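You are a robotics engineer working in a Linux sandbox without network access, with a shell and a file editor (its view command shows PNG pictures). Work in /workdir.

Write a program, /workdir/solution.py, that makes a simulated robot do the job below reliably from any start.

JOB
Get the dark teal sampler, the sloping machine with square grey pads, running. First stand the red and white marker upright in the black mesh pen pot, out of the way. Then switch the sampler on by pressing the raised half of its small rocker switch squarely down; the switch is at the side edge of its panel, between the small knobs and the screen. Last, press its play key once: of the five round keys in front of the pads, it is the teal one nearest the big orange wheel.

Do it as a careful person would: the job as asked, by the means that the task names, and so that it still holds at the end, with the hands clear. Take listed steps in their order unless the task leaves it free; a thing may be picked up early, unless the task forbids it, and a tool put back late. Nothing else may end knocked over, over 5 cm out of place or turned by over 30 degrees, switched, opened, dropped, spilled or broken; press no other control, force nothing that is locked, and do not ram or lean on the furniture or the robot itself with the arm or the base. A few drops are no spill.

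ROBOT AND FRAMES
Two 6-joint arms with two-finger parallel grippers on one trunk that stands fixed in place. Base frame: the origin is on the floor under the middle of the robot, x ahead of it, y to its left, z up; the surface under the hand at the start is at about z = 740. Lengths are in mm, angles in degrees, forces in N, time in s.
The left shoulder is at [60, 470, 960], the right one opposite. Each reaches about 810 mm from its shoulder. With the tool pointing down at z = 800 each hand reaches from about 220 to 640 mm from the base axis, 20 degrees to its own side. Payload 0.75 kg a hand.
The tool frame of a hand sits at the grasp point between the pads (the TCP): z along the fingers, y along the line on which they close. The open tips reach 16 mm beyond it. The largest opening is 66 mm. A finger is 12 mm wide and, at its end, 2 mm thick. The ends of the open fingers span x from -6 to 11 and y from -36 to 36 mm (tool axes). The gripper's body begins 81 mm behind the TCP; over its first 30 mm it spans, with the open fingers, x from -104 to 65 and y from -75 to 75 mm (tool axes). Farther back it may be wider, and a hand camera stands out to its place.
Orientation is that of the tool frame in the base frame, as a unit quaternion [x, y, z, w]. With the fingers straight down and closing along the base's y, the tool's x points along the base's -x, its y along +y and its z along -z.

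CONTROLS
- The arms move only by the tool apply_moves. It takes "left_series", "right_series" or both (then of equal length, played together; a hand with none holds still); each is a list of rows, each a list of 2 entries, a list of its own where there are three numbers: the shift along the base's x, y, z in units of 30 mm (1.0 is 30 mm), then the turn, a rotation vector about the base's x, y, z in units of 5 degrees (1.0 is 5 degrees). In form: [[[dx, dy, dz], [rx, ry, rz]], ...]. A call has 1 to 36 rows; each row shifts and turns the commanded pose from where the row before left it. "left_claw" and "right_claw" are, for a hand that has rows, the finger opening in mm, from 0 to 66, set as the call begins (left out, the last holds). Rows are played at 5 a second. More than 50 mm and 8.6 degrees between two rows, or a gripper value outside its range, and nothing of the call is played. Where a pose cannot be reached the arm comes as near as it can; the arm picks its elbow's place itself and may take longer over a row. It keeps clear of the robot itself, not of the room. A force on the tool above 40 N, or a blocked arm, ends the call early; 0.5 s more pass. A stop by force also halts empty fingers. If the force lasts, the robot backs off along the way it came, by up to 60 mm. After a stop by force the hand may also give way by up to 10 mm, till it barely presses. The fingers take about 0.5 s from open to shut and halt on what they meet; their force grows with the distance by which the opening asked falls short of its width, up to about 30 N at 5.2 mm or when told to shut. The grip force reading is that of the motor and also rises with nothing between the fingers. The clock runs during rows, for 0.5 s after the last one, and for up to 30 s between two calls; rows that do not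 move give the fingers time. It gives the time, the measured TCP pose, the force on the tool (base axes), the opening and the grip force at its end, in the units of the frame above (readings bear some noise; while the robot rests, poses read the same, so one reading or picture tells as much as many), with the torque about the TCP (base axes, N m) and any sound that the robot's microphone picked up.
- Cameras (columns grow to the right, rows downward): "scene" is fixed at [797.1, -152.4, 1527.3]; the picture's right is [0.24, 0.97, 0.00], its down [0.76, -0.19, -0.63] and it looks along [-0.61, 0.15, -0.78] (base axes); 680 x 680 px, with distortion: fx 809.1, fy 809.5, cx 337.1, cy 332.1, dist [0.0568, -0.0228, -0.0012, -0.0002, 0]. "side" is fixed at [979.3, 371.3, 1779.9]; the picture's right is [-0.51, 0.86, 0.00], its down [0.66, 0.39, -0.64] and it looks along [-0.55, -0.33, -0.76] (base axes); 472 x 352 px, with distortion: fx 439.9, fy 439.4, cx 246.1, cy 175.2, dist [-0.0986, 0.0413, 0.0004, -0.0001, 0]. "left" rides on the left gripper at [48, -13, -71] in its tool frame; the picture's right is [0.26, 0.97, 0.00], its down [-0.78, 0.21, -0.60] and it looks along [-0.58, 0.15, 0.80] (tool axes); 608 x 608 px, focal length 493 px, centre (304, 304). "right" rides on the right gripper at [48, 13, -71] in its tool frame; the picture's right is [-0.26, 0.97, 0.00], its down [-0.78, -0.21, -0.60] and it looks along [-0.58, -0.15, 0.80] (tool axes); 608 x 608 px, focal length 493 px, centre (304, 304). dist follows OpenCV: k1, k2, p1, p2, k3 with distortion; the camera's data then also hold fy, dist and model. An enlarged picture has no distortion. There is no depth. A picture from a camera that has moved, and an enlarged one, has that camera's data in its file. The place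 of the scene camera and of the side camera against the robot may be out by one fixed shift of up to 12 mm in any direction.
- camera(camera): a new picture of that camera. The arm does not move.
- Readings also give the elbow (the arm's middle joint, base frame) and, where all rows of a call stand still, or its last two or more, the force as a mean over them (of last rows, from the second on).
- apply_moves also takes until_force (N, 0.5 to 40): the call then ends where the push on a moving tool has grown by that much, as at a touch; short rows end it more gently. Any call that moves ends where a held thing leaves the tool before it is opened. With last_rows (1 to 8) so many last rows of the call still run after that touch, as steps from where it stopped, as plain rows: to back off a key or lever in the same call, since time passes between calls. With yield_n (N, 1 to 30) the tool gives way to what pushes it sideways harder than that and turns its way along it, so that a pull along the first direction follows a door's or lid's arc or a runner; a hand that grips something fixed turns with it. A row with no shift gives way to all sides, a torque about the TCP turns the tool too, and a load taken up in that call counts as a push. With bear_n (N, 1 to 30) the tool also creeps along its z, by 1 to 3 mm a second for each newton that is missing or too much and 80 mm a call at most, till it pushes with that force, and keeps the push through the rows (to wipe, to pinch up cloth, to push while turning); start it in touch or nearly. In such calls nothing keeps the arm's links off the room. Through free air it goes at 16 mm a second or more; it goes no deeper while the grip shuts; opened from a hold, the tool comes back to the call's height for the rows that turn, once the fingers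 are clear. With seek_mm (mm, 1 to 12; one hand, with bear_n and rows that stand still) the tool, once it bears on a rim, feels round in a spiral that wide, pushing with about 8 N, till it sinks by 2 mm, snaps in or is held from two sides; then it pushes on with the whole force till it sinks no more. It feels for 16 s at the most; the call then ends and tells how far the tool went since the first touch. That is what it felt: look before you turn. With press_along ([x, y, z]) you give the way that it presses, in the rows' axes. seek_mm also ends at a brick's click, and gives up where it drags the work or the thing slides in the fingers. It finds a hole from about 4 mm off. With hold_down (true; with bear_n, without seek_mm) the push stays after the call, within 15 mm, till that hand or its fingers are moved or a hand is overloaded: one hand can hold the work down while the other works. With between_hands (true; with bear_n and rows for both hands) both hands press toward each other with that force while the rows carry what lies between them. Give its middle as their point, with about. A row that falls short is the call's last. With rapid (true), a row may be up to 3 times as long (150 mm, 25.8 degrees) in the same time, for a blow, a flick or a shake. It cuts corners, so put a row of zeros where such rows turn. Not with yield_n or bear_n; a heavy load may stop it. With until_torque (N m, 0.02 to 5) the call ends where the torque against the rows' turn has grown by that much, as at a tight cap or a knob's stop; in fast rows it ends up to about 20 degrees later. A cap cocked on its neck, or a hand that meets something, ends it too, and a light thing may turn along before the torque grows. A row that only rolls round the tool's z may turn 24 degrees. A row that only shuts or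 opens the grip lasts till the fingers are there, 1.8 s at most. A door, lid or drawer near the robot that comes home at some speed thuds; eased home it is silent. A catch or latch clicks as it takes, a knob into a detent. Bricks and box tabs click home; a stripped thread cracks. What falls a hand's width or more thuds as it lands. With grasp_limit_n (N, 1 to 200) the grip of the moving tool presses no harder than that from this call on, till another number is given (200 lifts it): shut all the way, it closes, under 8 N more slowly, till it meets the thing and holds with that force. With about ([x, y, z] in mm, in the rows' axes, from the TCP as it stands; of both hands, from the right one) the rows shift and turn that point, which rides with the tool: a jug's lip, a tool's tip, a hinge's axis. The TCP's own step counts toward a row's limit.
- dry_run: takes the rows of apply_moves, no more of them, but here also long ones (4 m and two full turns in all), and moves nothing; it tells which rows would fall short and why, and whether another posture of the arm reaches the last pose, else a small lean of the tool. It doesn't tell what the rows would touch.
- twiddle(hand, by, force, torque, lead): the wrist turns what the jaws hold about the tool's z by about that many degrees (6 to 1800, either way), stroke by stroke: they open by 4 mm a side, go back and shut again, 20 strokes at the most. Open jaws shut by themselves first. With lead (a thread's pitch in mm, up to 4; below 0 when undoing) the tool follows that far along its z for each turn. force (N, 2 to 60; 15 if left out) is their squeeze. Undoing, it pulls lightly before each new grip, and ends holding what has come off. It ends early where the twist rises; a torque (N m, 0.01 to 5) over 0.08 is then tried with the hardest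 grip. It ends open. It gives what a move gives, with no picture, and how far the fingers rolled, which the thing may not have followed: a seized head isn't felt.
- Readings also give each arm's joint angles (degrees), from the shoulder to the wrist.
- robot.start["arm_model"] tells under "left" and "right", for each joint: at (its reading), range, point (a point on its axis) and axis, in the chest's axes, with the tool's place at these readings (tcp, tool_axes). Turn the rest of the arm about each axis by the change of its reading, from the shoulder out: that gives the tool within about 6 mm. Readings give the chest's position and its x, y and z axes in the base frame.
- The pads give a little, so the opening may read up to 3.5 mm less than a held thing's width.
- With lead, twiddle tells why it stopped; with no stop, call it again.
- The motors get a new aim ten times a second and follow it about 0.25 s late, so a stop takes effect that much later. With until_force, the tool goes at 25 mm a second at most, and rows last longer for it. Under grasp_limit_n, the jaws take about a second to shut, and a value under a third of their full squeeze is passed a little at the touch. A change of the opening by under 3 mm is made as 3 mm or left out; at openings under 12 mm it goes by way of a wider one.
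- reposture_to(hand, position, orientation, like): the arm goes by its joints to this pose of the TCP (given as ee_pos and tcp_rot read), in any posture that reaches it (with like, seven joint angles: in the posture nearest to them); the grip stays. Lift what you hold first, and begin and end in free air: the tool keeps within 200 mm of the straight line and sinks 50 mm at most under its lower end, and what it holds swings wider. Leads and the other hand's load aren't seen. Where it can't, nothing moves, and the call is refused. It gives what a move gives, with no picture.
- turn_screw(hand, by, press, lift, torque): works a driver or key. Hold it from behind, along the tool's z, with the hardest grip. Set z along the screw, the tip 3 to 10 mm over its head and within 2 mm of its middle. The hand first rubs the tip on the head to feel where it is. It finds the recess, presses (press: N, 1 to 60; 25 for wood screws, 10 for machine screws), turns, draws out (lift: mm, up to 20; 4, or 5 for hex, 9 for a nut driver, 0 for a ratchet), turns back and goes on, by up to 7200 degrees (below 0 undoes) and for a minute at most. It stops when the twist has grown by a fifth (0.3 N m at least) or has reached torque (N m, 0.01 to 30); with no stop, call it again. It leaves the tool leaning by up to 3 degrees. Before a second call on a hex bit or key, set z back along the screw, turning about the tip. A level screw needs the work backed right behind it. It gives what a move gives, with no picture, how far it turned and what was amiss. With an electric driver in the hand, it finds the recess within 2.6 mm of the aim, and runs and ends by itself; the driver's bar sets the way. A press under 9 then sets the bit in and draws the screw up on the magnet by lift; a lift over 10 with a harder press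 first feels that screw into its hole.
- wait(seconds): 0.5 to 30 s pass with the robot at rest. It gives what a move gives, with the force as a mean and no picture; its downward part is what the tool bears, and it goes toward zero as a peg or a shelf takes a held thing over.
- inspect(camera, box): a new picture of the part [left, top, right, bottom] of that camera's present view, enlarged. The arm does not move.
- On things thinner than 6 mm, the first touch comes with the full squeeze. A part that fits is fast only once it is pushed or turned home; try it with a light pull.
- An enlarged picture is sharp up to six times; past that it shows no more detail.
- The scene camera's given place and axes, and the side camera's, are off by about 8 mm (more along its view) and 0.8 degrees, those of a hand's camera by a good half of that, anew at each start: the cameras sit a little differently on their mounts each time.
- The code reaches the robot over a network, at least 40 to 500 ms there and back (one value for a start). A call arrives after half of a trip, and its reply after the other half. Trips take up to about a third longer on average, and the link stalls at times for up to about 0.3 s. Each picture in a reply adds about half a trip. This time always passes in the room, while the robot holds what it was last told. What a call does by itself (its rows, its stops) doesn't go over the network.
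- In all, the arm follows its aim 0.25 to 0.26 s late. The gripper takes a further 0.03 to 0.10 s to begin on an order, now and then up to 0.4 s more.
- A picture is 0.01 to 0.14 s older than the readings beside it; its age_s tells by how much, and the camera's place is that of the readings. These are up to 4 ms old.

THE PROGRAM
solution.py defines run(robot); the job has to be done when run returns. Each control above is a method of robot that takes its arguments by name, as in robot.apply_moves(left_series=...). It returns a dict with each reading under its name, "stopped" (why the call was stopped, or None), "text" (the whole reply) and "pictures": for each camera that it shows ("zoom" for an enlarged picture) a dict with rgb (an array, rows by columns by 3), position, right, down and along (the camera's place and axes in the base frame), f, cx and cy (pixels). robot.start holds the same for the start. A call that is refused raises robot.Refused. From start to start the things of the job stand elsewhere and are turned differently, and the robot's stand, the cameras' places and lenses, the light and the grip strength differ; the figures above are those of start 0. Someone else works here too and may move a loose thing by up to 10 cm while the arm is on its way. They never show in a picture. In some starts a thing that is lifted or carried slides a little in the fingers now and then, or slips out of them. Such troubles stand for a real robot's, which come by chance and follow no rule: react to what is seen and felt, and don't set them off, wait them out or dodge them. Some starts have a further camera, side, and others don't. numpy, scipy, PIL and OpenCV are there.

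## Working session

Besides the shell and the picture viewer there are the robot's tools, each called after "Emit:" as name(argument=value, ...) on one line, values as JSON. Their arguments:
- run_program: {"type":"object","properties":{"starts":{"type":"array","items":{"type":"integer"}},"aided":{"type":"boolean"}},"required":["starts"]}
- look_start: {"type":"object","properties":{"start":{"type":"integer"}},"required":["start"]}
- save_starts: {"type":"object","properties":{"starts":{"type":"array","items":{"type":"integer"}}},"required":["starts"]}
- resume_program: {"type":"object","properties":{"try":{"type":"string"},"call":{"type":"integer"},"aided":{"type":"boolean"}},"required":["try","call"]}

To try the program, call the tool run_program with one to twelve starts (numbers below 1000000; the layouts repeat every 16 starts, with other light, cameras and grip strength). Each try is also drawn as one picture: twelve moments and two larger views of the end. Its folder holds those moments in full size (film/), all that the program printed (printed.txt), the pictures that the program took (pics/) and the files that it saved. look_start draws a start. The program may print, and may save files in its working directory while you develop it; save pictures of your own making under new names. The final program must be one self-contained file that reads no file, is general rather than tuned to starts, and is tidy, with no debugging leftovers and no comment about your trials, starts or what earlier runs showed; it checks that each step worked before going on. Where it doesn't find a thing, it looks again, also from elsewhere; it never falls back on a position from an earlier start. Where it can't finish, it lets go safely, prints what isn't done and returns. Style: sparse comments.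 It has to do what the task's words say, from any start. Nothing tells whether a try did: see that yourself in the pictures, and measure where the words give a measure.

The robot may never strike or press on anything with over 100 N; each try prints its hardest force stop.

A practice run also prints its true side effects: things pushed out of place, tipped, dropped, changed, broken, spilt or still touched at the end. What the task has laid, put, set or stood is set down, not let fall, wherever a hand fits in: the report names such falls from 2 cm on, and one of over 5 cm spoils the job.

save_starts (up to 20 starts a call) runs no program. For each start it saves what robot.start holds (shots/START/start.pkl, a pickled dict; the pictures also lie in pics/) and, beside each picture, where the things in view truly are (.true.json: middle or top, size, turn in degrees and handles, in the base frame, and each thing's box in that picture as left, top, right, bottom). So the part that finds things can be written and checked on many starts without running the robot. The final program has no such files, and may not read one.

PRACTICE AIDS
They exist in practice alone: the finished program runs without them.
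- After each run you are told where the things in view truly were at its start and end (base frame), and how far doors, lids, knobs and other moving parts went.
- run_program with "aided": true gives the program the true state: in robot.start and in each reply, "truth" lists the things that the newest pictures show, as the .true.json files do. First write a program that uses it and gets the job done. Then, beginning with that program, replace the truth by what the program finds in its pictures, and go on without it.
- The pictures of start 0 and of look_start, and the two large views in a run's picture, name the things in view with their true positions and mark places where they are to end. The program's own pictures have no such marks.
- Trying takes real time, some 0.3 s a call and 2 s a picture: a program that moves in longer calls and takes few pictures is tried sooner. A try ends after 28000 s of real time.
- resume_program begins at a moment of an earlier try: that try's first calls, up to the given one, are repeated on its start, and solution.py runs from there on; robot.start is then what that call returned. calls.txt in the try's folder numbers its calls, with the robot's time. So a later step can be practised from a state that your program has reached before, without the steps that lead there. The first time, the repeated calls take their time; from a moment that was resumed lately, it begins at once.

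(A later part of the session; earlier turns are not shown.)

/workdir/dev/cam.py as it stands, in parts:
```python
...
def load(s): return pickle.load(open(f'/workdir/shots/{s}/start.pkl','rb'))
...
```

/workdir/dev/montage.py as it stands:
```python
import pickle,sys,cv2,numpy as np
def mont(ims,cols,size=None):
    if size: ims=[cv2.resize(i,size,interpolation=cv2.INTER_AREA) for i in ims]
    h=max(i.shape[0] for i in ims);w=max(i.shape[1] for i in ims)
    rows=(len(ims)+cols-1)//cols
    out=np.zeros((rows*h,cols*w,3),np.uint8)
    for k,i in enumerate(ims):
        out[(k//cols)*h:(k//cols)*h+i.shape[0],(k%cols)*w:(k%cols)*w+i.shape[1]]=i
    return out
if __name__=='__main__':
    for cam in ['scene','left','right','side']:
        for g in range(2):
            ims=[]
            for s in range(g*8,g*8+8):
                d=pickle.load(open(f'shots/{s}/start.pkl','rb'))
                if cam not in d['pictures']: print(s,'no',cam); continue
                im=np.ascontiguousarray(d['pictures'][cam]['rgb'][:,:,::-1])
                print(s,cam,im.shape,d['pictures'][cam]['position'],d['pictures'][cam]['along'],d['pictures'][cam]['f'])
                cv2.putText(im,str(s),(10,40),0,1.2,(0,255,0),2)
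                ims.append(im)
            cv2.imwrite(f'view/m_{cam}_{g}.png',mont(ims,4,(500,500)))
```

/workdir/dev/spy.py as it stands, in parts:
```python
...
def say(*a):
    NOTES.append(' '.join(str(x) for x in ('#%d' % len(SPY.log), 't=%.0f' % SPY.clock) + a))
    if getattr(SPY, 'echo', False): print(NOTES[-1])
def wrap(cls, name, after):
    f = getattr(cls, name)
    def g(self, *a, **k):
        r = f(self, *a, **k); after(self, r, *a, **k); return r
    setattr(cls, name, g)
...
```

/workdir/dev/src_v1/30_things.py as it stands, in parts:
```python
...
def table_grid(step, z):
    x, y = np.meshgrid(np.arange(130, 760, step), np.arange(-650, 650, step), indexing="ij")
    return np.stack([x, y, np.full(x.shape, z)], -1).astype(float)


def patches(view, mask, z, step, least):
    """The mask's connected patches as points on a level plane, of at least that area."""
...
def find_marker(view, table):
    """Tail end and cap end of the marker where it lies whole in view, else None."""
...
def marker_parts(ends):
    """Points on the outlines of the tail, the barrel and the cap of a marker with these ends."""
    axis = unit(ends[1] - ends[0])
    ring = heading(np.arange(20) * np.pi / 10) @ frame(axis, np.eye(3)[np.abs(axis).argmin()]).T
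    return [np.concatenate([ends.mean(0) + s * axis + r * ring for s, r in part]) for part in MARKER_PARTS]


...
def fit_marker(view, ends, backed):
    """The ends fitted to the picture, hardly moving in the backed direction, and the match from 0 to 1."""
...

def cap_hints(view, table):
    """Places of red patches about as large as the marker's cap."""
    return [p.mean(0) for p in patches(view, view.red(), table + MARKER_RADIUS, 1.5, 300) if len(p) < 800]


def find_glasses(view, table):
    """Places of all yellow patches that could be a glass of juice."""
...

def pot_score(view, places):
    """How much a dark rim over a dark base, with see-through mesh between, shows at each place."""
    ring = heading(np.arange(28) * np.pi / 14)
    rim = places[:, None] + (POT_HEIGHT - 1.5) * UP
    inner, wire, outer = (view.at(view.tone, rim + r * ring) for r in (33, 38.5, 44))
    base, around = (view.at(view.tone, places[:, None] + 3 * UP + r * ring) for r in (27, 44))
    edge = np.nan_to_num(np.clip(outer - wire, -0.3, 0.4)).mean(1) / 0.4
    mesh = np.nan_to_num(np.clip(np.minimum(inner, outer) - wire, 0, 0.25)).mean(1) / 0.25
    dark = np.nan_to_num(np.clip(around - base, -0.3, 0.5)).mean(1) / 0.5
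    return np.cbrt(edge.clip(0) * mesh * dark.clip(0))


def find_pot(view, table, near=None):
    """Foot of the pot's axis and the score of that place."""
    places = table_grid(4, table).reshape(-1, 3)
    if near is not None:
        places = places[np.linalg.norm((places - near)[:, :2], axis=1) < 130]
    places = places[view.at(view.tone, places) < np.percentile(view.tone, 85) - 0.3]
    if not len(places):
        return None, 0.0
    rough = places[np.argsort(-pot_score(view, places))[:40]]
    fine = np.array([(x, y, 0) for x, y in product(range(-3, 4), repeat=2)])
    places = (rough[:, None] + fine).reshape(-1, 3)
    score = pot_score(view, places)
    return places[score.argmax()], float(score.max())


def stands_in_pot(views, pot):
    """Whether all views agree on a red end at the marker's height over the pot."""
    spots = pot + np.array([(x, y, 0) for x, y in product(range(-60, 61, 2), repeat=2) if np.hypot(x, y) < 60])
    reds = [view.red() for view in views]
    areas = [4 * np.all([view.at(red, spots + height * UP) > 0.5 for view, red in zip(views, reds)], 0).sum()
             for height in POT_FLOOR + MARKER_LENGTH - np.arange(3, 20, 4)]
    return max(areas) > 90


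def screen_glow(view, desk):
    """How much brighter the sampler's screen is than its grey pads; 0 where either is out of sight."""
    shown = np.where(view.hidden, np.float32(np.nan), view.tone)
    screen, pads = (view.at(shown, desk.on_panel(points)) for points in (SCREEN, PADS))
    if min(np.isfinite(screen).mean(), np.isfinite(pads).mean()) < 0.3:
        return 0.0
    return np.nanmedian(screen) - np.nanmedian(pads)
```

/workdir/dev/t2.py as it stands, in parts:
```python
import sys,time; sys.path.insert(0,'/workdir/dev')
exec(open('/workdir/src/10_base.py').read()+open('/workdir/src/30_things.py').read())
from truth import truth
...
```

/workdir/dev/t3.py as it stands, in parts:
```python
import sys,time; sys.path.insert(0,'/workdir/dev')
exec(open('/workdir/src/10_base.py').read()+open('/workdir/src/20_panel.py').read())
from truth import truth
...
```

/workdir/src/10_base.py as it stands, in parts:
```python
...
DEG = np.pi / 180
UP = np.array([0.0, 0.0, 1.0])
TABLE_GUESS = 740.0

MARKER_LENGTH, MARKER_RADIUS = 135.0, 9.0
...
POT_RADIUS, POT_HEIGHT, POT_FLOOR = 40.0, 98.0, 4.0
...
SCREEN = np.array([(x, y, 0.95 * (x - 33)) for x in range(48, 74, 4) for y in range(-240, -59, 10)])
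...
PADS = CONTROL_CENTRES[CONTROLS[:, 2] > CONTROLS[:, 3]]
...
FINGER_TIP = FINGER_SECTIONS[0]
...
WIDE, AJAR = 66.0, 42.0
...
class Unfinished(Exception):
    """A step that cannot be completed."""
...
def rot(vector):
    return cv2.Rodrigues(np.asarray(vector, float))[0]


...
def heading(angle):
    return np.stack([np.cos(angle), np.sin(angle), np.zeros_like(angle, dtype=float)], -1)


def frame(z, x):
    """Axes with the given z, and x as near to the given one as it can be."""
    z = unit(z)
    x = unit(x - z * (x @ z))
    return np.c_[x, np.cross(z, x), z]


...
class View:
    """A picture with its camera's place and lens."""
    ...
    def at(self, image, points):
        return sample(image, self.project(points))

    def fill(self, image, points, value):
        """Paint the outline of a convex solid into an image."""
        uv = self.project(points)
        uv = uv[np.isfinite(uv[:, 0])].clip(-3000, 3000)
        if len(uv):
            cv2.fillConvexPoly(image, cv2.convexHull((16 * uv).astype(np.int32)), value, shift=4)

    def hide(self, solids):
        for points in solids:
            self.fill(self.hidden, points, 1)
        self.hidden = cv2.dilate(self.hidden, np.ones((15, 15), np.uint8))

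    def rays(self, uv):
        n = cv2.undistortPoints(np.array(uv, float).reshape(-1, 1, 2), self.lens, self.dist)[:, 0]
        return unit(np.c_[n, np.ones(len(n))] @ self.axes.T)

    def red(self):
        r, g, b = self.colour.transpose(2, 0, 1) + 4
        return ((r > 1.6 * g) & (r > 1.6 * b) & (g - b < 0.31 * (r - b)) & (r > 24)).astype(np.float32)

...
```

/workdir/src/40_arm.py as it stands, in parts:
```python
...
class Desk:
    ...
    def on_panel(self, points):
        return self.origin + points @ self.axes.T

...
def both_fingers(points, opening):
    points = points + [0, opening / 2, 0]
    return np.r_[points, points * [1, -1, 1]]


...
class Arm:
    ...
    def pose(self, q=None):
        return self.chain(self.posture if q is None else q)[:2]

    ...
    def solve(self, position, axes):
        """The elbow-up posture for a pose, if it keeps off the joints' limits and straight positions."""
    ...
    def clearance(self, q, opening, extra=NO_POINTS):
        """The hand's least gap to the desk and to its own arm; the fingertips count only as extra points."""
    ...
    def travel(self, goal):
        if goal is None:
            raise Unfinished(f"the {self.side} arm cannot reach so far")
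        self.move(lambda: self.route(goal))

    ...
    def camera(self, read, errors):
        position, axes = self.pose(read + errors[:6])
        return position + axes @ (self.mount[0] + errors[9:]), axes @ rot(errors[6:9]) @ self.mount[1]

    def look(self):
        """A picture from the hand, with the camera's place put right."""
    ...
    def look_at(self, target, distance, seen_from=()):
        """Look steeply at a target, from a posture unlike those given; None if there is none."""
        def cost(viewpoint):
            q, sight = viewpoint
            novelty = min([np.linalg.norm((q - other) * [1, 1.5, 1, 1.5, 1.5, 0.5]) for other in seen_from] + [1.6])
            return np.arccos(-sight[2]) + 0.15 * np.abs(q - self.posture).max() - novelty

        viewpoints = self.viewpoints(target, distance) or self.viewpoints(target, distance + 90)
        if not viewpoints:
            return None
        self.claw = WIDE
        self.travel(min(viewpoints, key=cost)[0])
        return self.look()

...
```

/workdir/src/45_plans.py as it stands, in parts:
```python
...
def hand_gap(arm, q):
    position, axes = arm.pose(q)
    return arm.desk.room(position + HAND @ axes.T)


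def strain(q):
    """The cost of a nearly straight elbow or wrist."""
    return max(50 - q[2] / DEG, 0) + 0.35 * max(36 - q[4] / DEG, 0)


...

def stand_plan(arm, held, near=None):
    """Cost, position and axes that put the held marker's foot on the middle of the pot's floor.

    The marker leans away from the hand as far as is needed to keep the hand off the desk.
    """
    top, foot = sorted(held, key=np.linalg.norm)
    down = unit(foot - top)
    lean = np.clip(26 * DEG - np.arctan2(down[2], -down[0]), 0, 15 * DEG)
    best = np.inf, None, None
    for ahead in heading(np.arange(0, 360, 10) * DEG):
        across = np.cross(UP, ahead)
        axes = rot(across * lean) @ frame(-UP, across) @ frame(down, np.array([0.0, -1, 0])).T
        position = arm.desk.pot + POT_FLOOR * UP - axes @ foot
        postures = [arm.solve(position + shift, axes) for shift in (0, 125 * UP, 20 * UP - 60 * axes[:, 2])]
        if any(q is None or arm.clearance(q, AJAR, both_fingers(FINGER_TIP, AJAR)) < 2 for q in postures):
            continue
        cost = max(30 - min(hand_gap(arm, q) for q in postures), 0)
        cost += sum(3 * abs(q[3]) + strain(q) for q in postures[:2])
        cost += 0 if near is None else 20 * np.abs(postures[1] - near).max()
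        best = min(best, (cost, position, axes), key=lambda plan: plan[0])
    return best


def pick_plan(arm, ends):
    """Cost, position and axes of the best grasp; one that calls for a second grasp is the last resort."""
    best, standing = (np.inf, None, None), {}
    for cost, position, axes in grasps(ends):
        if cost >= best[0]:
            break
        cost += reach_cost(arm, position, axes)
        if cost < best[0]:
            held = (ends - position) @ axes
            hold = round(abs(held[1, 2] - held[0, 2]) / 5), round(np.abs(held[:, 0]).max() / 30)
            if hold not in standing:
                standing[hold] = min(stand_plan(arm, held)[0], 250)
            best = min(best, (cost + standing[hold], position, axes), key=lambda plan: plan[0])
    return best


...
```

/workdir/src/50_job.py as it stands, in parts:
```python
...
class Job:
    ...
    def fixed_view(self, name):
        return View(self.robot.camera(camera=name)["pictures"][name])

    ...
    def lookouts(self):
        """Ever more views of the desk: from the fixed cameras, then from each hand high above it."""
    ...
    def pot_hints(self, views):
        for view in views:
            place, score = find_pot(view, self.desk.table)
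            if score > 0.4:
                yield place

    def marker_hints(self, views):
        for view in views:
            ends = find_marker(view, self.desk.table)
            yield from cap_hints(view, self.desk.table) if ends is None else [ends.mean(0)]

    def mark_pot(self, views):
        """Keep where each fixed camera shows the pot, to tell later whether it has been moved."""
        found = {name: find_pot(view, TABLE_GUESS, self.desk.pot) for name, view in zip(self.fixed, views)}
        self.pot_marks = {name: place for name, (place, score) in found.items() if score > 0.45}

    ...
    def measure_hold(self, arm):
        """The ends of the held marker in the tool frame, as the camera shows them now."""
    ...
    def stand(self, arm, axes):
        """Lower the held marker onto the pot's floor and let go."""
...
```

```bash
cd /workdir && cat src/50_job.py && cat dev/spy.py
```

```text
# ---------------------------------------------------------------- the job

class Job:
    def __init__(self, robot):
        self.robot, self.desk = robot, Desk()
        self.arms = [Arm(robot, side, self.desk) for side in ("left", "right")]
        self.fixed = [name for name in robot.start["pictures"] if name not in ("left", "right")]
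        self.first_views = [View(robot.start["pictures"][name]) for name in self.fixed + ["right", "left"]]
        self.marker, self.pot_marks = None, {}

    def fixed_view(self, name):
        return View(self.robot.camera(camera=name)["pictures"][name])

    def overview(self):
        """The fixed cameras' views with both arms out of the way."""
        for arm in self.arms:
            arm.park()
        return [self.fixed_view(name) for name in self.fixed]

    def lookouts(self):
        """Ever more views of the desk: from the fixed cameras, then from each hand high above it."""
        yield from self.overview()
        for arm in self.arms:
            for x, y in ((340, 230), (340, 0), (480, -60), (480, 200), (340, -200), (380, 440)):
                self.make_way(arm)
                view = arm.look_at(np.array([x, y * np.sign(arm.shoulder[1]), self.desk.table]), 400)
                if view:
                    yield view

    def make_way(self, arm):
        for other in self.arms:
            if other is not arm:
                other.park()

    def find_sampler(self):
        for view in chain(self.first_views, self.lookouts()):
            found = find_panel(view, TABLE_GUESS)
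            if found:
                axes, sight = view.axes @ found[0], view.axes @ found[1]
                origin = view.position + sight * (TABLE_GUESS + PANEL_HEIGHT - view.position[2]) / sight[2]
                self.desk.set_sampler(origin, np.arctan2(axes[1, 0], axes[0, 0]))
                return
        raise Unfinished("the sampler was not found")

    def refit(self):
        """Fit the errors of both arms and the sampler's pose to all sightings."""
        arms = [arm for arm in self.arms if arm.sightings]

        def misfits(x):
            parts = [arm.misfits(errors, x[:3], x[3]) for arm, errors in zip(arms, x[4:].reshape(-1, 12))]
            return np.r_[np.concatenate(parts), (x[2] - PANEL_HEIGHT - TABLE_GUESS) / 10]

        guess = np.concatenate([self.desk.origin, [self.desk.yaw]] + [arm.errors for arm in arms])
        scale = np.concatenate([[10, 10, 10, DEG]] + [arm.ERROR_SPREAD for arm in arms])
        x = least_squares(misfits, guess, x_scale=scale, loss="soft_l1", f_scale=2, max_nfev=40).x
        self.desk.set_sampler(x[:3], x[3])
        for arm, errors in zip(arms, x[4:].reshape(-1, 12)):
            arm.errors = errors

    def sight_panel(self, arm, view):
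        """Add a hand's view of the panel to the calibration, if it shows the panel where it can be."""
        found = view and find_panel(view, self.desk.table)
        if found:
            turn, shift, middle = found
            if np.linalg.norm(view.position + view.axes @ (turn @ middle + shift) - self.desk.on_panel(middle)) < 110:
                arm.sightings.append((arm.read, *found))
                self.refit()

    def calibrate(self, arm):
        tried = []
        while len(arm.sightings) < 4:
            if len(tried) > 9:
                raise Unfinished(f"the {arm.side} camera does not get the sampler's panel in view")
            self.sight_panel(arm, arm.look_at(self.desk.on_panel(PANEL_MIDDLE), 290, tried))
            tried.append(arm.posture)
        for x, y in product((330, 390), (0, -120, -240, 120)):
            view = arm.look_at(np.array([x, y, self.desk.table]), 220)
            if view and arm.mark_fingers(view):
                self.refit()
                return
        raise Unfinished(f"the {arm.side} camera does not make out its fingertips")

    def choose(self, cost, what):
        """The arm that does something at the least cost, made ready for it."""
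        def total(arm):
            if arm.finger_marks:
                return cost(arm)
            return cost(arm) + 10 if arm.viewpoints(self.desk.on_panel(PANEL_MIDDLE), 290) else np.inf

        while True:
            least, arm = min(((total(arm), arm) for arm in self.arms), key=lambda pair: pair[0])
            if least == np.inf:
                raise Unfinished(f"neither hand can get at {what}")
            self.make_way(arm)
            if arm.finger_marks:
                return arm
            self.calibrate(arm)

    def nearest(self, *places):
        return self.choose(lambda arm: sum(np.linalg.norm(place - arm.shoulder) for place in places) / 10, "the sampler")

    def seek(self, find, hints, *others):
        """Go to one hinted place after another till a hand's camera finds the thing there."""
        for hint in hints:
            arm, tried = self.nearest(hint, *others), []
            for distance in (270, 370):
                view = arm.look_at(hint, distance, tried)
                found = find(view, hint) if view else None
                if found is not None:
                    return found
                tried.append(arm.posture)
        return None

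    def pot_hints(self, views):
        for view in views:
            place, score = find_pot(view, self.desk.table)
            if score > 0.4:
                yield place

    def marker_hints(self, views):
        for view in views:
            ends = find_marker(view, self.desk.table)
            yield from cap_hints(view, self.desk.table) if ends is None else [ends.mean(0)]

    def mark_pot(self, views):
        """Keep where each fixed camera shows the pot, to tell later whether it has been moved."""
        found = {name: find_pot(view, TABLE_GUESS, self.desk.pot) for name, view in zip(self.fixed, views)}
        self.pot_marks = {name: place for name, (place, score) in found.items() if score > 0.45}

    def pot_shift(self):
        for name, mark in self.pot_marks.items():
            place, score = find_pot(self.fixed_view(name), TABLE_GUESS, mark)
            if score > 0.4:
                return place - mark
        return np.zeros(3)

    def survey(self):
        """Rough places of the sampler, the glass, the pot and the marker."""
        self.find_sampler()
        views = self.overview()
        self.desk.glasses = [glass for view in views for glass in find_glasses(view, self.desk.table)]
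        self.desk.pot = next(self.pot_hints(chain(views, self.first_views, self.lookouts())), None)
        self.marker = next(self.marker_hints(chain(views, self.first_views, self.lookouts())), None)
        if self.desk.pot is None or self.marker is None:
            raise Unfinished("the pot or the marker was not found")
        self.mark_pot(views)

    def locate_pot(self):
        def find(view, hint):
            place, score = find_pot(view, self.desk.table, hint)
            return place if score > 0.5 else None

        hints = (place + POT_HEIGHT / 2 * UP for place in chain([self.desk.pot], self.pot_hints(self.lookouts())))
        pot = self.seek(find, hints, self.marker)
        if pot is None:
            raise Unfinished("the pot was not found")
        self.desk.pot = pot

    def locate_marker(self):
        return self.seek(lambda view, hint: find_marker(view, self.desk.table),
                         chain([self.marker], self.marker_hints(self.lookouts())), self.desk.pot)

    def pick(self, arm, ends):
        """Take the marker, following what the camera sees on the way down."""
        _, position, axes = pick_plan(arm, ends)
        arm.claw = AJAR
        arm.travel(arm.solve(position - 60 * axes[:, 2], axes))

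        def follow_marker(slack):
            nonlocal ends, position
            seen, match = fit_marker(arm.look(), ends, UP)
            if match < 0.7 or np.linalg.norm(seen - ends, axis=1).max() > slack:
                raise Lost
            held_end = np.linalg.norm(ends - position, axis=1).argmin()
            position, ends = position + (seen - ends)[held_end] * [1, 1, 0], seen

        try:
            follow_marker(12)
            arm.settle(position - 22 * axes[:, 2], axes, (2.5, 4), axes[:, 2])
            follow_marker(12)
            arm.line(position, axes, 8, free=False)
            follow_marker(7)
            arm.grip(0)
            if not 12 < arm.opening < 24:
                raise Lost
        except Lost:
            arm.grip(AJAR)
            arm.line(position - 60 * axes[:, 2], axes, free=False)
            raise
        at, turned = arm.pose()
        arm.load = np.linspace(*(ends - at) @ turned, 8)
        arm.line(at + 100 * UP, turned, free=False)

    def measure_hold(self, arm):
        """The ends of the held marker in the tool frame, as the camera shows them now."""
        view, held = arm.look(), arm.load[[0, -1]]
        position, axes = arm.pose()
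        pads, best = np.array([3, 0, 8]), 0.5
        for swing in (0, 20, 45, 70, -20):
            guess = position + (pads + (held - pads) @ rot([0, -swing * DEG, 0])) @ axes.T
            ends, match = fit_marker(view, guess, axes[:, 1])
            if match > best:
                arm.load, best = np.linspace(*(ends - position) @ axes, 8), match
            if best > 0.85:
                break
        return arm.load[[0, -1]]

    def hover(self, arm):
        """Bring the held marker upright over the pot; gives the tool's axes there, or None if it cannot."""
        near, held = None, self.measure_hold(arm)
        for _ in range(5):
            _, position, axes = stand_plan(arm, held, near)
            if position is None:
                return None
            near = arm.solve(position + 125 * UP, axes)
            arm.travel(near)
            moved = np.linalg.norm(self.pot_shift()) > 12
            if moved:
                arm.park()
                self.desk.pot = self.desk.pot + self.pot_shift()
                self.mark_pot(self.overview())
            before, held = held, self.measure_hold(arm)
            if not moved and np.linalg.norm(held - before, axis=1).max() < 9:
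                return axes
        return None

    def stand(self, arm, axes):
        """Lower the held marker onto the pot's floor and let go."""
        for height in (105, 25):
            foot = max(arm.load, key=np.linalg.norm)
            position = self.desk.pot + POT_FLOOR * UP - axes @ foot
            arm.settle(position + height * UP, axes, (5, 6))
        foot = max(self.measure_hold(arm), key=np.linalg.norm)
        position[2] = self.desk.table + POT_FLOOR + 1 - axes[2] @ foot
        arm.line(position, axes, 6, free=False)
        arm.release()
        arm.line(position + 20 * UP - 60 * axes[:, 2], axes, free=False)

    def lay_down(self, arm):
        _, position, axes = lay_plan(arm, self.measure_hold(arm), self.marker)
        if position is None:
            raise Unfinished("there is no room to lay the marker down")
        self.marker = position + axes @ arm.load.mean(0)
        arm.travel(arm.solve(position + 70 * UP, axes))
        arm.settle(position + 20 * UP, axes, (5, 4))
        arm.line(position, axes, 6, free=False)
        arm.release()
        arm.line(position + 70 * UP, axes, free=False)

    def marker_stands(self):
        arm, views, tried = self.nearest(self.desk.pot, self.marker), [], []
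        for _ in range(3):
            view = arm.look_at(self.desk.pot + POT_HEIGHT * UP, 250, tried)
            if view is None:
                break
            pot, score = find_pot(view, self.desk.table, self.desk.pot)
            if score > 0.45:
                self.desk.pot = pot
            if any(stands_in_pot([view, other], self.desk.pot) for other in views):
                return True
            views.append(view)
            tried.append(arm.posture)
        return False

    def stow_marker(self):
        self.locate_pot()
        for _ in range(8):
            ends = self.locate_marker()
            if ends is None:
                if self.marker_stands():
                    return
                raise Unfinished("the marker was not found")
            self.marker = ends.mean(0)
            arm = self.choose(lambda arm: pick_plan(arm, ends)[0], "the marker")
            try:
                self.pick(arm, ends)
            except Lost:
                continue
            try:
                axes = self.hover(arm)
                if axes is None:
                    self.lay_down(arm)
                    continue
                self.stand(arm, axes)
            except Lost:
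                self.marker = arm.pose()[0] * [1, 1, 0] + self.desk.table * UP
            if self.marker_stands():
                return
        raise Unfinished("the marker would not stay in the hand")

    def press(self, what, point, styles, depth):
        """One push along the panel's normal, to that depth under the point; tells the arm that did it."""
        arm = self.choose(lambda arm: 3 * press_plan(arm, point, styles)[0], what)
        _, axes, tip = press_plan(arm, point, styles)
        normal, touch = self.desk.axes[:, 2], self.desk.on_panel(point) - axes @ tip
        arm.claw = WIDE
        arm.clicks = 0
        arm.poise(touch, axes, normal)
        at, turned = arm.pose()
        arm.follow(arm.straight(at - ((at - touch) @ normal + depth) * normal, turned, 1), free=False)
        arm.line(at + ((arm.pose()[0] - at) @ normal + 23) * normal, turned, 6, free=False)
        arm.line(touch + 50 * normal, axes, free=False)
        return arm

    def screen_lit(self, arm):
        tried = []
        for _ in range(2):
            view = arm.look_at(self.desk.on_panel(SCREEN_SIGHT), 330, tried)
            if view and screen_glow(view, self.desk) > 0.4:
                return True
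            tried.append(arm.posture)
        return False

    def switch_on(self):
        for depth in (7, 9, 11, 11):
            if self.screen_lit(self.press("the switch", ROCKER, ROCKER_STYLES, depth)):
                return
        raise Unfinished("the screen stays dark")

    def play(self):
        for depth in (5, 7.5, 10, 10):
            if self.press("the play key", PLAY_KEY, KEY_STYLES, depth).clicks:
                return
        raise Unfinished("the key does not click")

    def withdraw(self):
        for arm in self.arms:
            try:
                if len(arm.load):
                    self.lay_down(arm)
                arm.park()
            except (Unfinished, Lost, self.robot.Refused) as trouble:
                print(f"The {arm.side} hand is not withdrawn:", trouble)


def run(robot):
    job = Job(robot)
    steps = [("the marker is not in the pot", job.stow_marker), ("the sampler is not switched on", job.switch_on),
             ("the play key is not pressed", job.play)]
    try:
        job.survey()
        while steps:
            steps[0][1]()
            steps.pop(0)
        print("Done: the marker stands in the pot, the sampler is on and its play key was pressed.")
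    except (Unfinished, robot.Refused) as trouble:
        print(f"Stopped, as {trouble}:", ", ".join(text for text, _ in steps))
    job.withdraw()


import pickle as _pickle, time as _time, traceback as _tb
np.set_printoptions(suppress=True, precision=1, linewidth=200)
class Spy:
    echo = False
    def __init__(s, robot):
        s._r = robot; s.start = robot.start; s.Refused = robot.Refused; s.log = []; s.clock = 0; s.last = robot.start
        s._keep('start', {}, robot.start)
    def _keep(s, name, args, d):
        e = dict(d)
        if 'pictures' in e:
            e['pictures'] = {c: dict(p, rgb=cv2.imencode('.png', np.asarray(p['rgb']))[1]) for c, p in e['pictures'].items()}
        s.log.append((name, args, e))
        if 'clock' in d: s.clock = d['clock']
        if 'left_ee_pos' in d: s.last = d
        if 'truth' in d: s.truth = d['truth']
    def __getattr__(s, name):
        f = getattr(s._r, name)
        def g(**args):
            d = f(**args); s._keep(name, args, d)
            if name == 'apply_moves':
                extra = [l for l in d['text'].split('\n') if not l.startswith(('left', 'right', 'chest', 'clock', 'stops so far'))]
                if extra: say('reply', [x[:130] for x in extra])
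            return d
        return g
    def save(s): _pickle.dump(s.log, open('log.pkl', 'wb'))
SPY = None
NOTES = []
def say(*a):
    NOTES.append(' '.join(str(x) for x in ('#%d' % len(SPY.log), 't=%.0f' % SPY.clock) + a))
    if getattr(SPY, 'echo', False): print(NOTES[-1])
def wrap(cls, name, after):
    f = getattr(cls, name)
    def g(self, *a, **k):
        r = f(self, *a, **k); after(self, r, *a, **k); return r
    setattr(cls, name, g)
def _refit(j, r):
    for a in j.arms:
        if a.sightings:
            m = a.misfits(a.errors, j.desk.origin, j.desk.yaw); n = 6 * len(a.sightings)
            say('fit', a.side, len(a.sightings), 'dq', a.errors[:6] / DEG, 'mnt', a.errors[6:9] / DEG, a.errors[9:], 'org', j.desk.origin, '%.1f' % (j.desk.yaw / DEG),
                'res', np.abs(m[-n:]).reshape(-1, 6).max(1), 'fing %.2f' % (np.sqrt((m[12:-n] ** 2).mean()) if a.finger_marks else -1))
wrap(Job, 'refit', _refit)
wrap(Job, 'sight_panel', lambda j, r, a, v: say('sightings', a.side, len(a.sightings)))
wrap(Arm, 'mark_fingers', lambda a, r, v: say('fingers', a.side, a.finger_marks and len(a.finger_marks[0])))
wrap(Arm, 'line', lambda a, r, p, R, *x, **k: say('line', a.side[0], p, 'miss', a.pose()[0] - p, rotvec(a.pose()[1] @ R.T) / DEG, 'F', SPY.last[a.side + '_force'], 'op', a.opening, 'el %.0f' % (a.posture[2] / DEG)))
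wrap(Arm, 'travel', lambda a, r, q, *x, **k: say('travel', a.side[0], q / DEG, 'at', a.pose()[0], 'miss', a.pose()[0] - a.pose(q)[0], 'band', (a.lag[:, 1] / DEG * 10).round(), 'bias', (a.lag[:, 0] / DEG * 10).round()))
wrap(Arm, 'anchor', lambda a, r: say('anchor', a.side, a.anchored, 'aim-read', (a.aim - a.read) / DEG * 10))
def wrapf(name, after):
    f = globals()[name]
    def g(*a, **k):
        r = f(*a, **k); after(r, *a, **k); return r
    globals()[name] = g
def tr():
    T = {t['name']: t for t in getattr(SPY, 'truth', []) if 'centre' in t}
    return ' '.join('%s %s/%d' % (n[0], np.array(T[n]['centre']).round(), T[n]['yaw']) for n in ('marker pen', 'pen pot') if n in T)
def _look(a, v):
    SPY.log[-1][2]['snap'] = dict(pos=v.position, axes=v.axes, pose=a.pose(), table=a.desk.table, pot=a.desk.pot, load=a.load, opening=a.opening, side=a.side, origin=a.desk.origin, yaw=a.desk.yaw)
wrap(Arm, 'look', _look)
wrapf('press_plan', lambda r, a, p, s: say('press plan', a.side, '%.0f' % r[0], r[1] is not None and (r[1][:, 2] @ a.desk.axes * 100).round(), r[2]))
wrapf('pick_plan', lambda r, a, e: say('pick plan', a.side, '%.0f' % r[0], r[1], r[1] is not None and 'held %s lean %.0f' % (((e - r[1]) @ r[2]).ravel().round(), np.arcsin(r[2][2, 1]) / DEG)))
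wrapf('fit_marker', lambda r, v, e, b: say('MARK', '%.2f' % r[1], r[0].mean(0), 'ax', (unit(r[0][1] - r[0][0]) * 100).round(), 'moved', np.linalg.norm(r[0] - e, axis=1), tr()))
wrapf('find_marker', lambda r, v, t: say('find_marker', r is not None and r.mean(0), tr()))
wrapf('find_pot', lambda r, *a: say('find_pot', r[0], '%.2f' % r[1], tr()))
wrapf('stands_in_pot', lambda r, *a: say('STANDS', r, tr()))
wrap(Job, 'measure_hold', lambda j, r, a: say('HOLD', r.ravel().round(), a.opening))
wrapf('screen_glow', lambda r, *a: say('GLOW %.2f' % r))
wrap(Job, 'pot_shift', lambda j, r: say('POTSHIFT', r, list(j.pot_marks)))
wrap(Job, 'lay_down', lambda j, r, a: (say('LAID'), print('laid down')))
wrap(Job, 'press', lambda j, r, w, p, s, d: (say('CLICKS', r.side, d, r.clicks), print('press', r.side[0], d, 'clicks', r.clicks)))
Lost.__init__ = lambda s: (say('LOST', _tb.extract_stack()[-2].name), print('lost in', _tb.extract_stack()[-2].name))[0]
def _fol(a, r, path, free=True):
    if r: print('stop:', r[:70], 'elbow %.0f' % (a.posture[2] / DEG))
    SPY.log[-1][2]['arm'] = dict(side=a.side, aim=a.aim.copy(), read=a.read.copy(), sense=a.sense.copy(), stopped=r, free=free)
wrap(Arm, 'follow', _fol)
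_run = run
def run(robot):
    global SPY
    SPY = robot if isinstance(robot, Spy) else Spy(robot)
    t0 = _time.process_time()
    try:
        _run(SPY)
    except Exception:
        print(_tb.format_exc()); say(_tb.format_exc())
    finally:
        print('calls', len(SPY.log), 'pics', sum(n in ('camera', 'inspect') for n, a, e in SPY.log), 'cpu %.0f' % (_time.process_time() - t0))
        if not getattr(SPY, 'echo', False):
            SPY.save(); open('notes.txt', 'w').write('\n'.join(NOTES) + '\n')
```

```bash
cd /workdir && cat dev/hv.py; echo ------; cat dev/hv2.py; echo ------; cat dev/lg.py; ls runs | tail -30
```

```text
from lg import *
from montage import mont
ims=[]
for run in sys.argv[1:]:
    L=loadlog(run); k=0
    for i,(n,a,e) in enumerate(L):
        s=e.get('snap')
        if not s or not len(s['load']): continue
        p,R=s['pose']; ends=p+s['load'][[0,-1]]@R.T
        if abs(ends[0,2]-ends[1,2])<110 or ends[:,2].min()<s['table']+100: continue
        v=View(e['pictures'][s['side']]); v.position,v.axes=s['pos'],s['axes']
        v.hide(np.split(p+both_fingers(FINGER_HULL,s['opening'])@R.T,2))
        pl,sc=find_pot(v,s['table'],s['pot'])
        T={t['name']:t for t in e.get('truth',[]) if 'centre' in t}
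        print(run,i+1,'pot',s['pot'],'found',pl,'%.2f'%sc)
        im=v.rgb.astype(np.uint8)[...,::-1].copy()
        ring=heading(np.arange(28)*np.pi/14)
        for c,col in ((s['pot'],(0,255,0)),(pl,(0,0,255))):
            for h in (3,96.5):
                for u in v.project(c+h*UP+38.5*ring):
                    if np.isfinite(u).all(): cv2.circle(im,tuple(int(x) for x in u),2,col,-1)
        if k==0: ims.append(cv2.resize(im,(400,400),interpolation=cv2.INTER_AREA))
        k+=1
cv2.imwrite('/workdir/view/a.png',mont(ims,4))
------
from lg import *
def match_of(view,ends):
    near = cv2.dilate(draw_marker(view, ends), np.ones((121, 121), np.uint8))
    red = view.red().astype(np.uint8) & near; shown=(1-view.hidden)|red; d=draw_marker(view,ends)
    return 2*cv2.countNonZero(d&red)/(cv2.countNonZero(d&shown)+cv2.countNonZero(red)+200)
for run in sys.argv[1:]:
    L=loadlog(run); first=None; print(run)
    for i,(n,a,e) in enumerate(L):
        s=e.get('snap')
        if not s: continue
        if not len(s['load']): first=None; continue
        if first is None: first=s['load'][[0,-1]]
        p,R=s['pose']; ends=p+first@R.T
        v=View(e['pictures'][s['side']]); v.position,v.axes=s['pos'],s['axes']
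        v.hide(np.split(p+both_fingers(FINGER_HULL,s['opening'])@R.T,2))
        f,m=fit_marker(v,ends,R[:,1])
        T={t['name']:t for t in e.get('truth',[]) if 'centre' in t}; c=np.array(T['marker pen']['centre']) if 'marker pen' in T else np.zeros(3)
        ang=np.arccos(np.clip(unit(f[1]-f[0])@unit(ends[1]-ends[0]),-1,1))/DEG
        print('  #%d op %.1f planned %.2f fit %.2f'%(i+1,s['opening'],match_of(v,ends),m),'shift',((f-ends)@R).round().ravel(),'ang %.1f'%ang,'planned-true',(ends.mean(0)-c).round(1),'fit-true',(f.mean(0)-c).round(1))
------
import sys,pickle,glob; sys.path.insert(0,'/workdir/dev')
for f in sorted(glob.glob('/workdir/src/*.py')): exec(open(f).read())
np.set_printoptions(suppress=True,precision=2,linewidth=220)
def loadlog(run):
    L=pickle.load(open(f'/workdir/runs/{run}/log.pkl','rb'))
    for n,a,e in L:
        for p in e.get('pictures',{}).values(): p['rgb']=cv2.imdecode(p['rgb'],1)
    return L
class Stub:
    def __init__(s,L): s.start=L[0][2]
def arms(L):
    d=Desk(); return {h:Arm(Stub(L),h,d) for h in('left','right')}
def torque(a,e):
    p,R,P,S=a.chain(e['arm']['read']); h=a.side
    return np.cross(S,p-P)@np.array(e[h+'_force'])/1000+S@np.array(e[h+'_moment'])
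021_start2
021_start4
021_start8
022_start13
022_start2
022_start3
022_start4
022_start8
023_start11
023_start12
023_start13
023_start3
023_start5
023_start6
024_start11
025_start0
025_start11
025_start12
025_start3
026_start11
026_start12
026_start4
026_start6
027_start11
027_start12
027_start14
027_start4
027_start6
027_start7
028_start9
```

```bash
cd /workdir && cat dev/k2.py; echo ------; cat dev/ka.py; echo -----; cat dev/g2.py
```

```text
def run(robot):
    import json
    job = Job(robot)
    job.find_sampler()
    arm = job.arms[1]
    job.make_way(arm); job.calibrate(arm)
    desk = job.desk; n = desk.axes[:, 2]; target = desk.on_panel(PLAY_KEY)
    rng = np.random.default_rng(int(abs(robot.start['left_ee_pos'][0]) * 10))
    out = unit((target - arm.shoulder) * [1, 1, 0]); res = []
    def play_aims(aims):
        aims = [arm.aim] + list(aims); aims.append(aims[-1])
        poses = [arm.pose(a) for a in aims]
        rows = [[((b - a) / 30).tolist(), (rotvec(B @ A.T) / (5 * DEG)).tolist()] for (a, A), (b, B) in zip(poses, poses[1:])]
        st = arm.play(rows); arm.aim = aims[-1]
        if st: arm.anchored = False
        return st
    for tilt, lean, opening in STYLES:
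        finger = 1
        axes = frame(rot(np.cross(out, UP) * tilt * DEG) @ -n, -out) @ rot([-lean * DEG, 0, 0])
        finger = -1
        tip = (FINGER_TIP.mean(0) + [0, opening / 2, 0]) * [1, finger if opening else 0, 1] + np.clip(-n @ axes / 0.25, -1, 1) * [4.8, 1.1 if opening else 2.2, 0]
        touch = target - axes @ tip
        q = arm.solve(touch + 50 * n, axes)
        if q is None or arm.solve(touch, axes) is None or arm.clearance(arm.solve(touch, axes), opening) < 2: continue
        arm.claw = float(opening); arm.travel(q)
        for rep in range(REPS):
            if not arm.anchored: arm.anchor()
            arm.line(touch + 7 * n, axes)
            at, turned = arm.pose(); above = (at - touch) @ n
            if above < 2.5 or np.linalg.norm(np.cross(at - touch, n)) > 4:
                arm.line(touch + 25 * n, axes); continue
            dv, depth = DOWN[rng.integers(len(DOWN))]; um, uv = UPS[rng.integers(len(UPS))]
            arm.clicks = 0
            def go(hs): return arm.follow([arm.invert(at + (h - above) * n, turned, arm.posture) for h in hs], free=False)
            if dv > 0:
                st = go(between(above, -depth, dv))
            else:
                h0 = above
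                for h1 in np.arange(-1, -8, -depth):
                    st = go(between(h0, h1, -dv)); h0 = h1
                    if arm.clicks or st: break
            d, now, F = arm.clicks, [t['now'] for t in SPY.truth if 'play key' in t['name']], SPY.last['right_force']; arm.clicks = 0
            low = (arm.pose()[0] - touch) @ n
            if um == 'line':
                st2 = arm.follow([arm.invert(at + (h - above) * n, turned, arm.posture) for h in [low + uv, low + 2 * uv, max(22, low + 2 * uv)]], free=False)
            else:
                j = dict(sh=1, el=2, wr=4)[um]
                p, _, P, S = arm.chain(arm.posture); lever = np.cross(S[j], p + turned @ tip - P[j]) @ n
                sense = arm.sense.copy(); sense[j] = np.sign(lever)
                total = 8 + (arm.lags(arm.posture, sense) - (arm.aim - arm.read))[j] * lever
                st2 = play_aims([arm.aim + np.eye(6)[j] * h / lever for h in between(0, total, uv)]); arm.sense = sense
            u = arm.clicks; arm.clicks = 0
            res.append(dict(style=(tilt, lean, opening), down=(dv, depth), up=(um, uv), d=d, u=u, x=arm.clicks, now=now, F=F, low=low, st=bool(st), st2=bool(st2), off=((at - touch) @ desk.axes).tolist()))
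        arm.line(touch + 50 * n, axes)
    json.dump(res, open('res.json', 'w'))


STYLES = [(15, 25, 66), (25, 22, 66), (20, 35, 66), (10, 18, 66)]
DOWN = [(0.6, 4.5), (1.2, 3.2), (1.2, 5), (-1.2, 1.2)]
UPS = [('line', 3.5), ('line', 5), ('line', 8), ('line', 14)]
REPS = 32
------
import sys,json,glob,collections,numpy as np
R=[dict(r,run=f.split('/')[-2]) for p in sys.argv[1:] for f in sorted(glob.glob(f'/workdir/runs/{p}*/res.json')) for r in json.load(open(f))]
def table(rows,cols,ev,ok=lambda r:True):
    C=sorted({str(r[cols]) for r in R})
    print(' '*18,*[c.ljust(14) for c in C],'all')
    for k in sorted({str(r[rows]) for r in R})+['all']:
        o=[]
        for c in C+['all']:
            S=[r for r in R if k in('all',str(r[rows])) and c in('all',str(r[cols])) and ok(r)]
            o.append(('%d/%d'%(sum(map(ev,S)),len(S))).ljust(14))
        print(k.ljust(18),*o)
print('DOWN doubles'); table('style','down',lambda r:r['d']>1,lambda r:r['d']>0)
print('UP extra'); table('style','up',lambda r:r['u']+r['x']>0,lambda r:r['d']>0)
table('run','style',lambda r:r['d']+r['u']+r['x']>1,lambda r:r['d']>0)
print('no click',sum(r['d']==0 for r in R),'stops',sum(r['st'] for r in R),sum(r['st2'] for r in R),len(R))
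table('down','up',lambda r:r['u']+r['x']>0,lambda r:r['d']>0)
-----
from g import *
for s in (0,1,3,4,7,9):
    job,ends=setup(s); print('layout',s,job.desk.origin.round())
    for P,S in ((ROCKER,ROCKER_STYLES),(PLAY_KEY,KEY_STYLES)):
      for arm in job.arms:
        t=time.time(); c,A,tip=press_plan(arm,P,S)
        if A is None: continue
        n=job.desk.axes[:,2]; q=arm.solve(job.desk.on_panel(P)-A@tip,A); q2=arm.solve(job.desk.on_panel(P)+50*n-A@tip,A)
        print('  ',arm.side[0],'cost %.1f'%c,(q/DEG).round(),'up elbow %.0f'%(q2[2]/DEG),'n in tool',n@A,'z in panel',A[:,2]@job.desk.axes,tip,'gap %.1f'%arm.clearance(q,WIDE),'%.1fs'%(time.time()-t))
```

```bash
cd /workdir && cp -r src dev/src_v2 && python3 - <<'EOF'
import re
def sub(f,a,b,n=1):
    s=open(f).read(); assert s.count(a)>=1,(f,a); open(f,'w').write(s.replace(a,b) if n==0 else s.replace(a,b,n))
B,T,A,P,J=['src/'+x for x in('10_base.py','30_things.py','40_arm.py','45_plans.py','50_job.py')]
sub(B,'''    def hide(self, solids):
        for points in solids:
            self.fill(self.hidden, points, 1)
        self.hidden = cv2.dilate(self.hidden, np.ones((15, 15), np.uint8))
''','''    def hide(self, solids):
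        mask = np.zeros_like(self.hidden)
        for points in solids:
            self.fill(mask, points, 1)
        self.hidden |= cv2.dilate(mask, np.ones((15, 15), np.uint8))

    def shown(self):
        return np.where(self.hidden, np.float32(np.nan), self.tone)
''')
sub(B,'TABLE_GUESS = 740.0\n','TABLE_GUESS, REACH = 740.0, 680.0\n')
sub(T,'''def cap_hints(view, table):
    """Places of red patches about as large as the marker's cap."""
    return [p.mean(0) for p in patches(view, view.red(), table + MARKER_RADIUS, 1.5, 300) if len(p) < 800]


''','')
s=open(T).read()
a=s.index('def pot_score'); b=s.index('def stands_in_pot')
s=s[:a]+'''def pot_score(view, places):
    """How much a dark rim over a dark base, with see-through mesh between, shows at each place."""
    def share(contrast, low, high):
        seen = np.isfinite(contrast).sum(1).clip(16)
        return (np.nansum(contrast.clip(low, high), 1) / seen / high).clip(0)

    tone, ring = view.shown(), heading(np.arange(28) * np.pi / 14)
    inner, wire, outer = (view.at(tone, places[:, None] + (POT_HEIGHT - 1.5) * UP + r * ring) for r in (33, 38.5, 44))
    base, around = (view.at(tone, places[:, None] + 3 * UP + r * ring) for r in (27, 44))
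    edge, mesh = share(outer - wire, -0.3, 0.4), share(np.minimum(inner, outer) - wire, 0, 0.25)
    return np.cbrt(edge * mesh * share(around - base, -0.3, 0.5))


def find_pot(view, table, near=0 * UP, within=REACH):
    """Foot of the pot's axis and the score of that place."""
    places = table_grid(4, table).reshape(-1, 3)
    places = places[np.linalg.norm((places - near)[:, :2], axis=1) < within]
    places = places[view.at(view.tone, places) < np.percentile(view.tone, 85) - 0.3]
    if not len(places):
        return None, 0.0
    rough = places[np.argsort(-pot_score(view, places))[:40]]
    fine = np.array([(x, y, 0) for x, y in product(range(-3, 4), repeat=2)])
    places = (rough[:, None] + fine).reshape(-1, 3)
    score = pot_score(view, places)
    return places[score.argmax()], float(score.max())


'''+s[b:]
s=s.replace('''    shown = np.where(view.hidden, np.float32(np.nan), view.tone)
    screen, pads = (view.at(shown, desk.on_panel(points)) for points in (SCREEN, PADS))''','''    screen, pads = (view.at(view.shown(), desk.on_panel(points)) for points in (SCREEN, PADS))''')
open(T,'w').write(s)

s=open(P).read()
a=s.index('def stand_plan'); b=s.index('def pick_plan')
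s=s[:a]+'''def stand_plan(arm, held, near=None):
    """Cost, position and axes that put the held marker's foot on the middle of the pot's floor.

    The marker leans only where the hand would else come too near the desk.
    """
    top, foot = sorted(held, key=np.linalg.norm)
    best = np.inf, None, None
    for lean, ahead in product((0, 13), heading(np.arange(0, 360, 10) * DEG)):
        if 3 * lean >= best[0]:
            break
        across = np.cross(UP, ahead)
        axes = rot(across * lean * DEG) @ frame(-UP, across) @ frame(foot - top, np.array([0.0, -1, 0])).T
        position = arm.desk.pot + POT_FLOOR * UP - axes @ foot
        back = 60 * axes[:, 2]
        postures = [arm.solve(position + shift, axes) for shift in (0, 125 * UP, 125 * UP - back, 20 * UP - back)]
        if any(q is None or arm.clearance(q, AJAR, both_fingers(FINGER_TIP, AJAR)) < 2 for q in postures):
            continue
        cost = 3 * lean + 2 * max(25 - min(hand_gap(arm, q) for q in postures), 0)
        cost += sum(3 * abs(q[3]) + strain(q) for q in postures[:2])
        cost += 0 if near is None else 20 * np.abs(postures[2] - near).max()
        best = min(best, (cost, position, axes), key=lambda plan: plan[0])
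    return best


'''+s[b:]
open(P,'w').write(s)

sub(A,'''        self.claw = WIDE
        self.travel(min(viewpoints, key=cost)[0])''','''        if not len(self.load):
            self.claw = WIDE
        self.travel(min(viewpoints, key=cost)[0])''')

s=open(J).read()
s=s.replace("self.marker, self.pot_marks = None, {}","self.marker = None")
s=s.replace('''    def fixed_view(self, name):
        return View(self.robot.camera(camera=name)["pictures"][name])

''','').replace("return [self.fixed_view(name) for name in self.fixed]",'''return [View(self.robot.camera(camera=name)["pictures"][name]) for name in self.fixed]''')
a=s.index('    def marker_hints'); b=s.index('    def survey')
s=s[:a]+'''    def marker_hints(self, views):
        for view in views:
            ends = find_marker(view, self.desk.table)
            if ends is not None and np.hypot(*ends.mean(0)[:2]) < REACH:
                yield ends.mean(0)

'''+s[b:]
s=s.replace("        self.mark_pot(views)\n","")
s=s.replace("find_pot(view, self.desk.table, hint)","find_pot(view, self.desk.table, hint, 130)")
s=s.replace("find_pot(view, self.desk.table, self.desk.pot)","find_pot(view, self.desk.table, self.desk.pot, 130)")
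a=s.index('    def measure_hold'); b=s.index('    def stand(')
s=s[:a]+'''    def measure_hold(self, arm, view):
        """The ends of the held marker in the tool frame, as the camera shows them now."""
        held, (position, axes) = arm.load[[0, -1]], arm.pose()
        pads, best = np.array([3, 0, 8]), 0.5
        for swing in (0, 20, 45, 70, -20):
            guess = position + (pads + (held - pads) @ rot([0, -swing * DEG, 0])) @ axes.T
            ends, match = fit_marker(view, guess, axes[:, 1])
            if match > best:
                arm.load, best = np.linspace(*(ends - position) @ axes, 8), match
            if best > 0.85:
                break
        return arm.load[[0, -1]]

    def pot_stays(self, arm, view):
        """Look past the held marker at the pot, and from elsewhere if it does not show in its place."""
        position, axes = arm.pose()
        view.hide(marker_parts(position + arm.load[[0, -1]] @ axes.T))
        if find_pot(view, self.desk.table, self.desk.pot, 14)[1] > 0.5:
            return True
        pot = next(self.pot_hints(self.lookouts()), None)
        if pot is None:
            raise Unfinished("the pot is gone")
        if np.linalg.norm(pot - self.desk.pot) < 25:
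            return True
        self.desk.pot = pot
        return False

    def hover(self, arm):
        """Bring the held marker upright to the pot; gives the tool's axes there, or None if it cannot."""
        near, held = None, self.measure_hold(arm, arm.look())
        for _ in range(5):
            _, position, axes = stand_plan(arm, held, near)
            if position is None:
                return None
            near = arm.solve(position + 125 * UP - 60 * axes[:, 2], axes)
            arm.travel(near)
            view = arm.look()
            before, held = held, self.measure_hold(arm, view)
            if self.pot_stays(arm, view) and np.linalg.norm(held - before, axis=1).max() < 9:
                arm.travel(arm.solve(position + 125 * UP, axes))
                return axes
        return None

'''+s[b:]
s=s.replace("self.measure_hold(arm)","self.measure_hold(arm, arm.look())")
open(J,'w').write(s)
sub('dev/spy.py',"wrap(Job, 'pot_shift', lambda j, r: say('POTSHIFT', r, list(j.pot_marks)))","wrap(Job, 'pot_stays', lambda j, r, a, v: say('POTSTAYS', r))")
sub('dev/spy.py',"lambda j, r, a: say('HOLD'","lambda j, r, a, v: say('HOLD'")
EOF
cat dev/t4.py; cat dev/g.py; ./build.sh dev/spy.py
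```

```text
import sys; sys.path.insert(0,'/workdir/dev')
from lg import *
from cam import load
from truth import truth
import os
for s in sorted(map(int,os.listdir('/workdir/shots'))):
    d=load(s); T=truth(s); o=[]
    sw=np.array(T['sampler power switch']['centre']) if 'sampler power switch' in T else np.zeros(3)
    for c,p in d['pictures'].items():
        v=View(p); f=find_panel(v,740); t=c[:2]+':'
        if f: t+='P%d'%np.linalg.norm(v.position+v.axes@f[1]-sw)
        m=find_marker(v,740)
        if m is not None: t+=' M%d'%(np.linalg.norm((m.mean(0)-T['marker pen']['centre'])[:2]) if 'marker pen' in T else -1)
        else:
            h=cap_hints(v,740)
            if h: t+=' h'+','.join('%d'%np.linalg.norm((x-T['marker pen']['centre'])[:2]) for x in h)
        pl,sc=find_pot(v,740)
        if sc>0.4: t+=' O%d/%.2f'%(np.linalg.norm((pl-T['pen pot']['centre'])[:2]) if 'pen pot' in T else -1,sc)
        if c in('scene','side'): t+=' G%d'%len(find_glasses(v,740))
        o.append(t.ljust(32))
    print('%2d'%s,''.join(o),flush=True)
import sys,pickle,time; sys.path.insert(0,'/workdir/dev')
import numpy as np
from cam import load
from truth import truth
from lg import *
class R:
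    class Refused(Exception): pass
def setup(s):
    r=R(); r.start=load(s)
    job=Job(r); T=truth(s); desk=job.desk
    sw=T['sampler power switch']; ax=sw['axis']; desk.set_sampler(np.array(sw['centre'],float)-[0,0,4],np.arctan2(-ax[0],ax[1]))
    desk.pot=np.r_[(T['pen pot']['centre'][:2] if 'pen pot' in T else [512,-55]),740.]; desk.glasses=[np.r_[np.array(sw['centre'][:2])+[-102,219],740.]] if s%16!=4 else []
    m=T['marker pen']; ends=np.array(m['centre'])+np.outer([-67.5,67.5],heading(m['yaw']*DEG))
    return job,ends
if __name__=='__main__':
  for s in range(16):
    job,ends=setup(s); o=[]
    for arm in job.arms:
        t=time.time(); cost,p,Rr=pick_plan(arm,ends)
        if p is None: o.append('none'); continue
        held=(ends-p)@Rr; c,pp,RR=stand_plan(arm,held)
        if pp is None: o.append('regrasp %.0f %.1fs'%(cost,time.time()-t)); continue
        o.append('cost %.0f slant %.0f lean %.0f capup %d body %.0f | place %.0f az %.0f %.1fs'%(cost,np.arcsin(abs(held[1,2]-held[0,2])/135)/DEG,np.arcsin(Rr[2,1])/DEG,np.linalg.norm(held[1])<50,hand_gap(arm,arm.solve(p,Rr)),c,np.arctan2(RR[1,2],RR[0,2])/DEG,time.time()-t))
    print(s,'   ||  '.join(o))
    if s in(0,1,3,4,9,13):
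        for P,S in((ROCKER,ROCKER_STYLES),(PLAY_KEY,KEY_STYLES)):
            for arm in job.arms:
                t=time.time(); c,A,tip=press_plan(arm,P,S); print('      ',arm.side,'%.1f'%c,A is not None and A[:,2]@job.desk.axes,tip,'%.1fs'%(time.time()-t), len(arm.viewpoints(job.desk.on_panel(PANEL_MIDDLE),290)))
1334 solution.py
```

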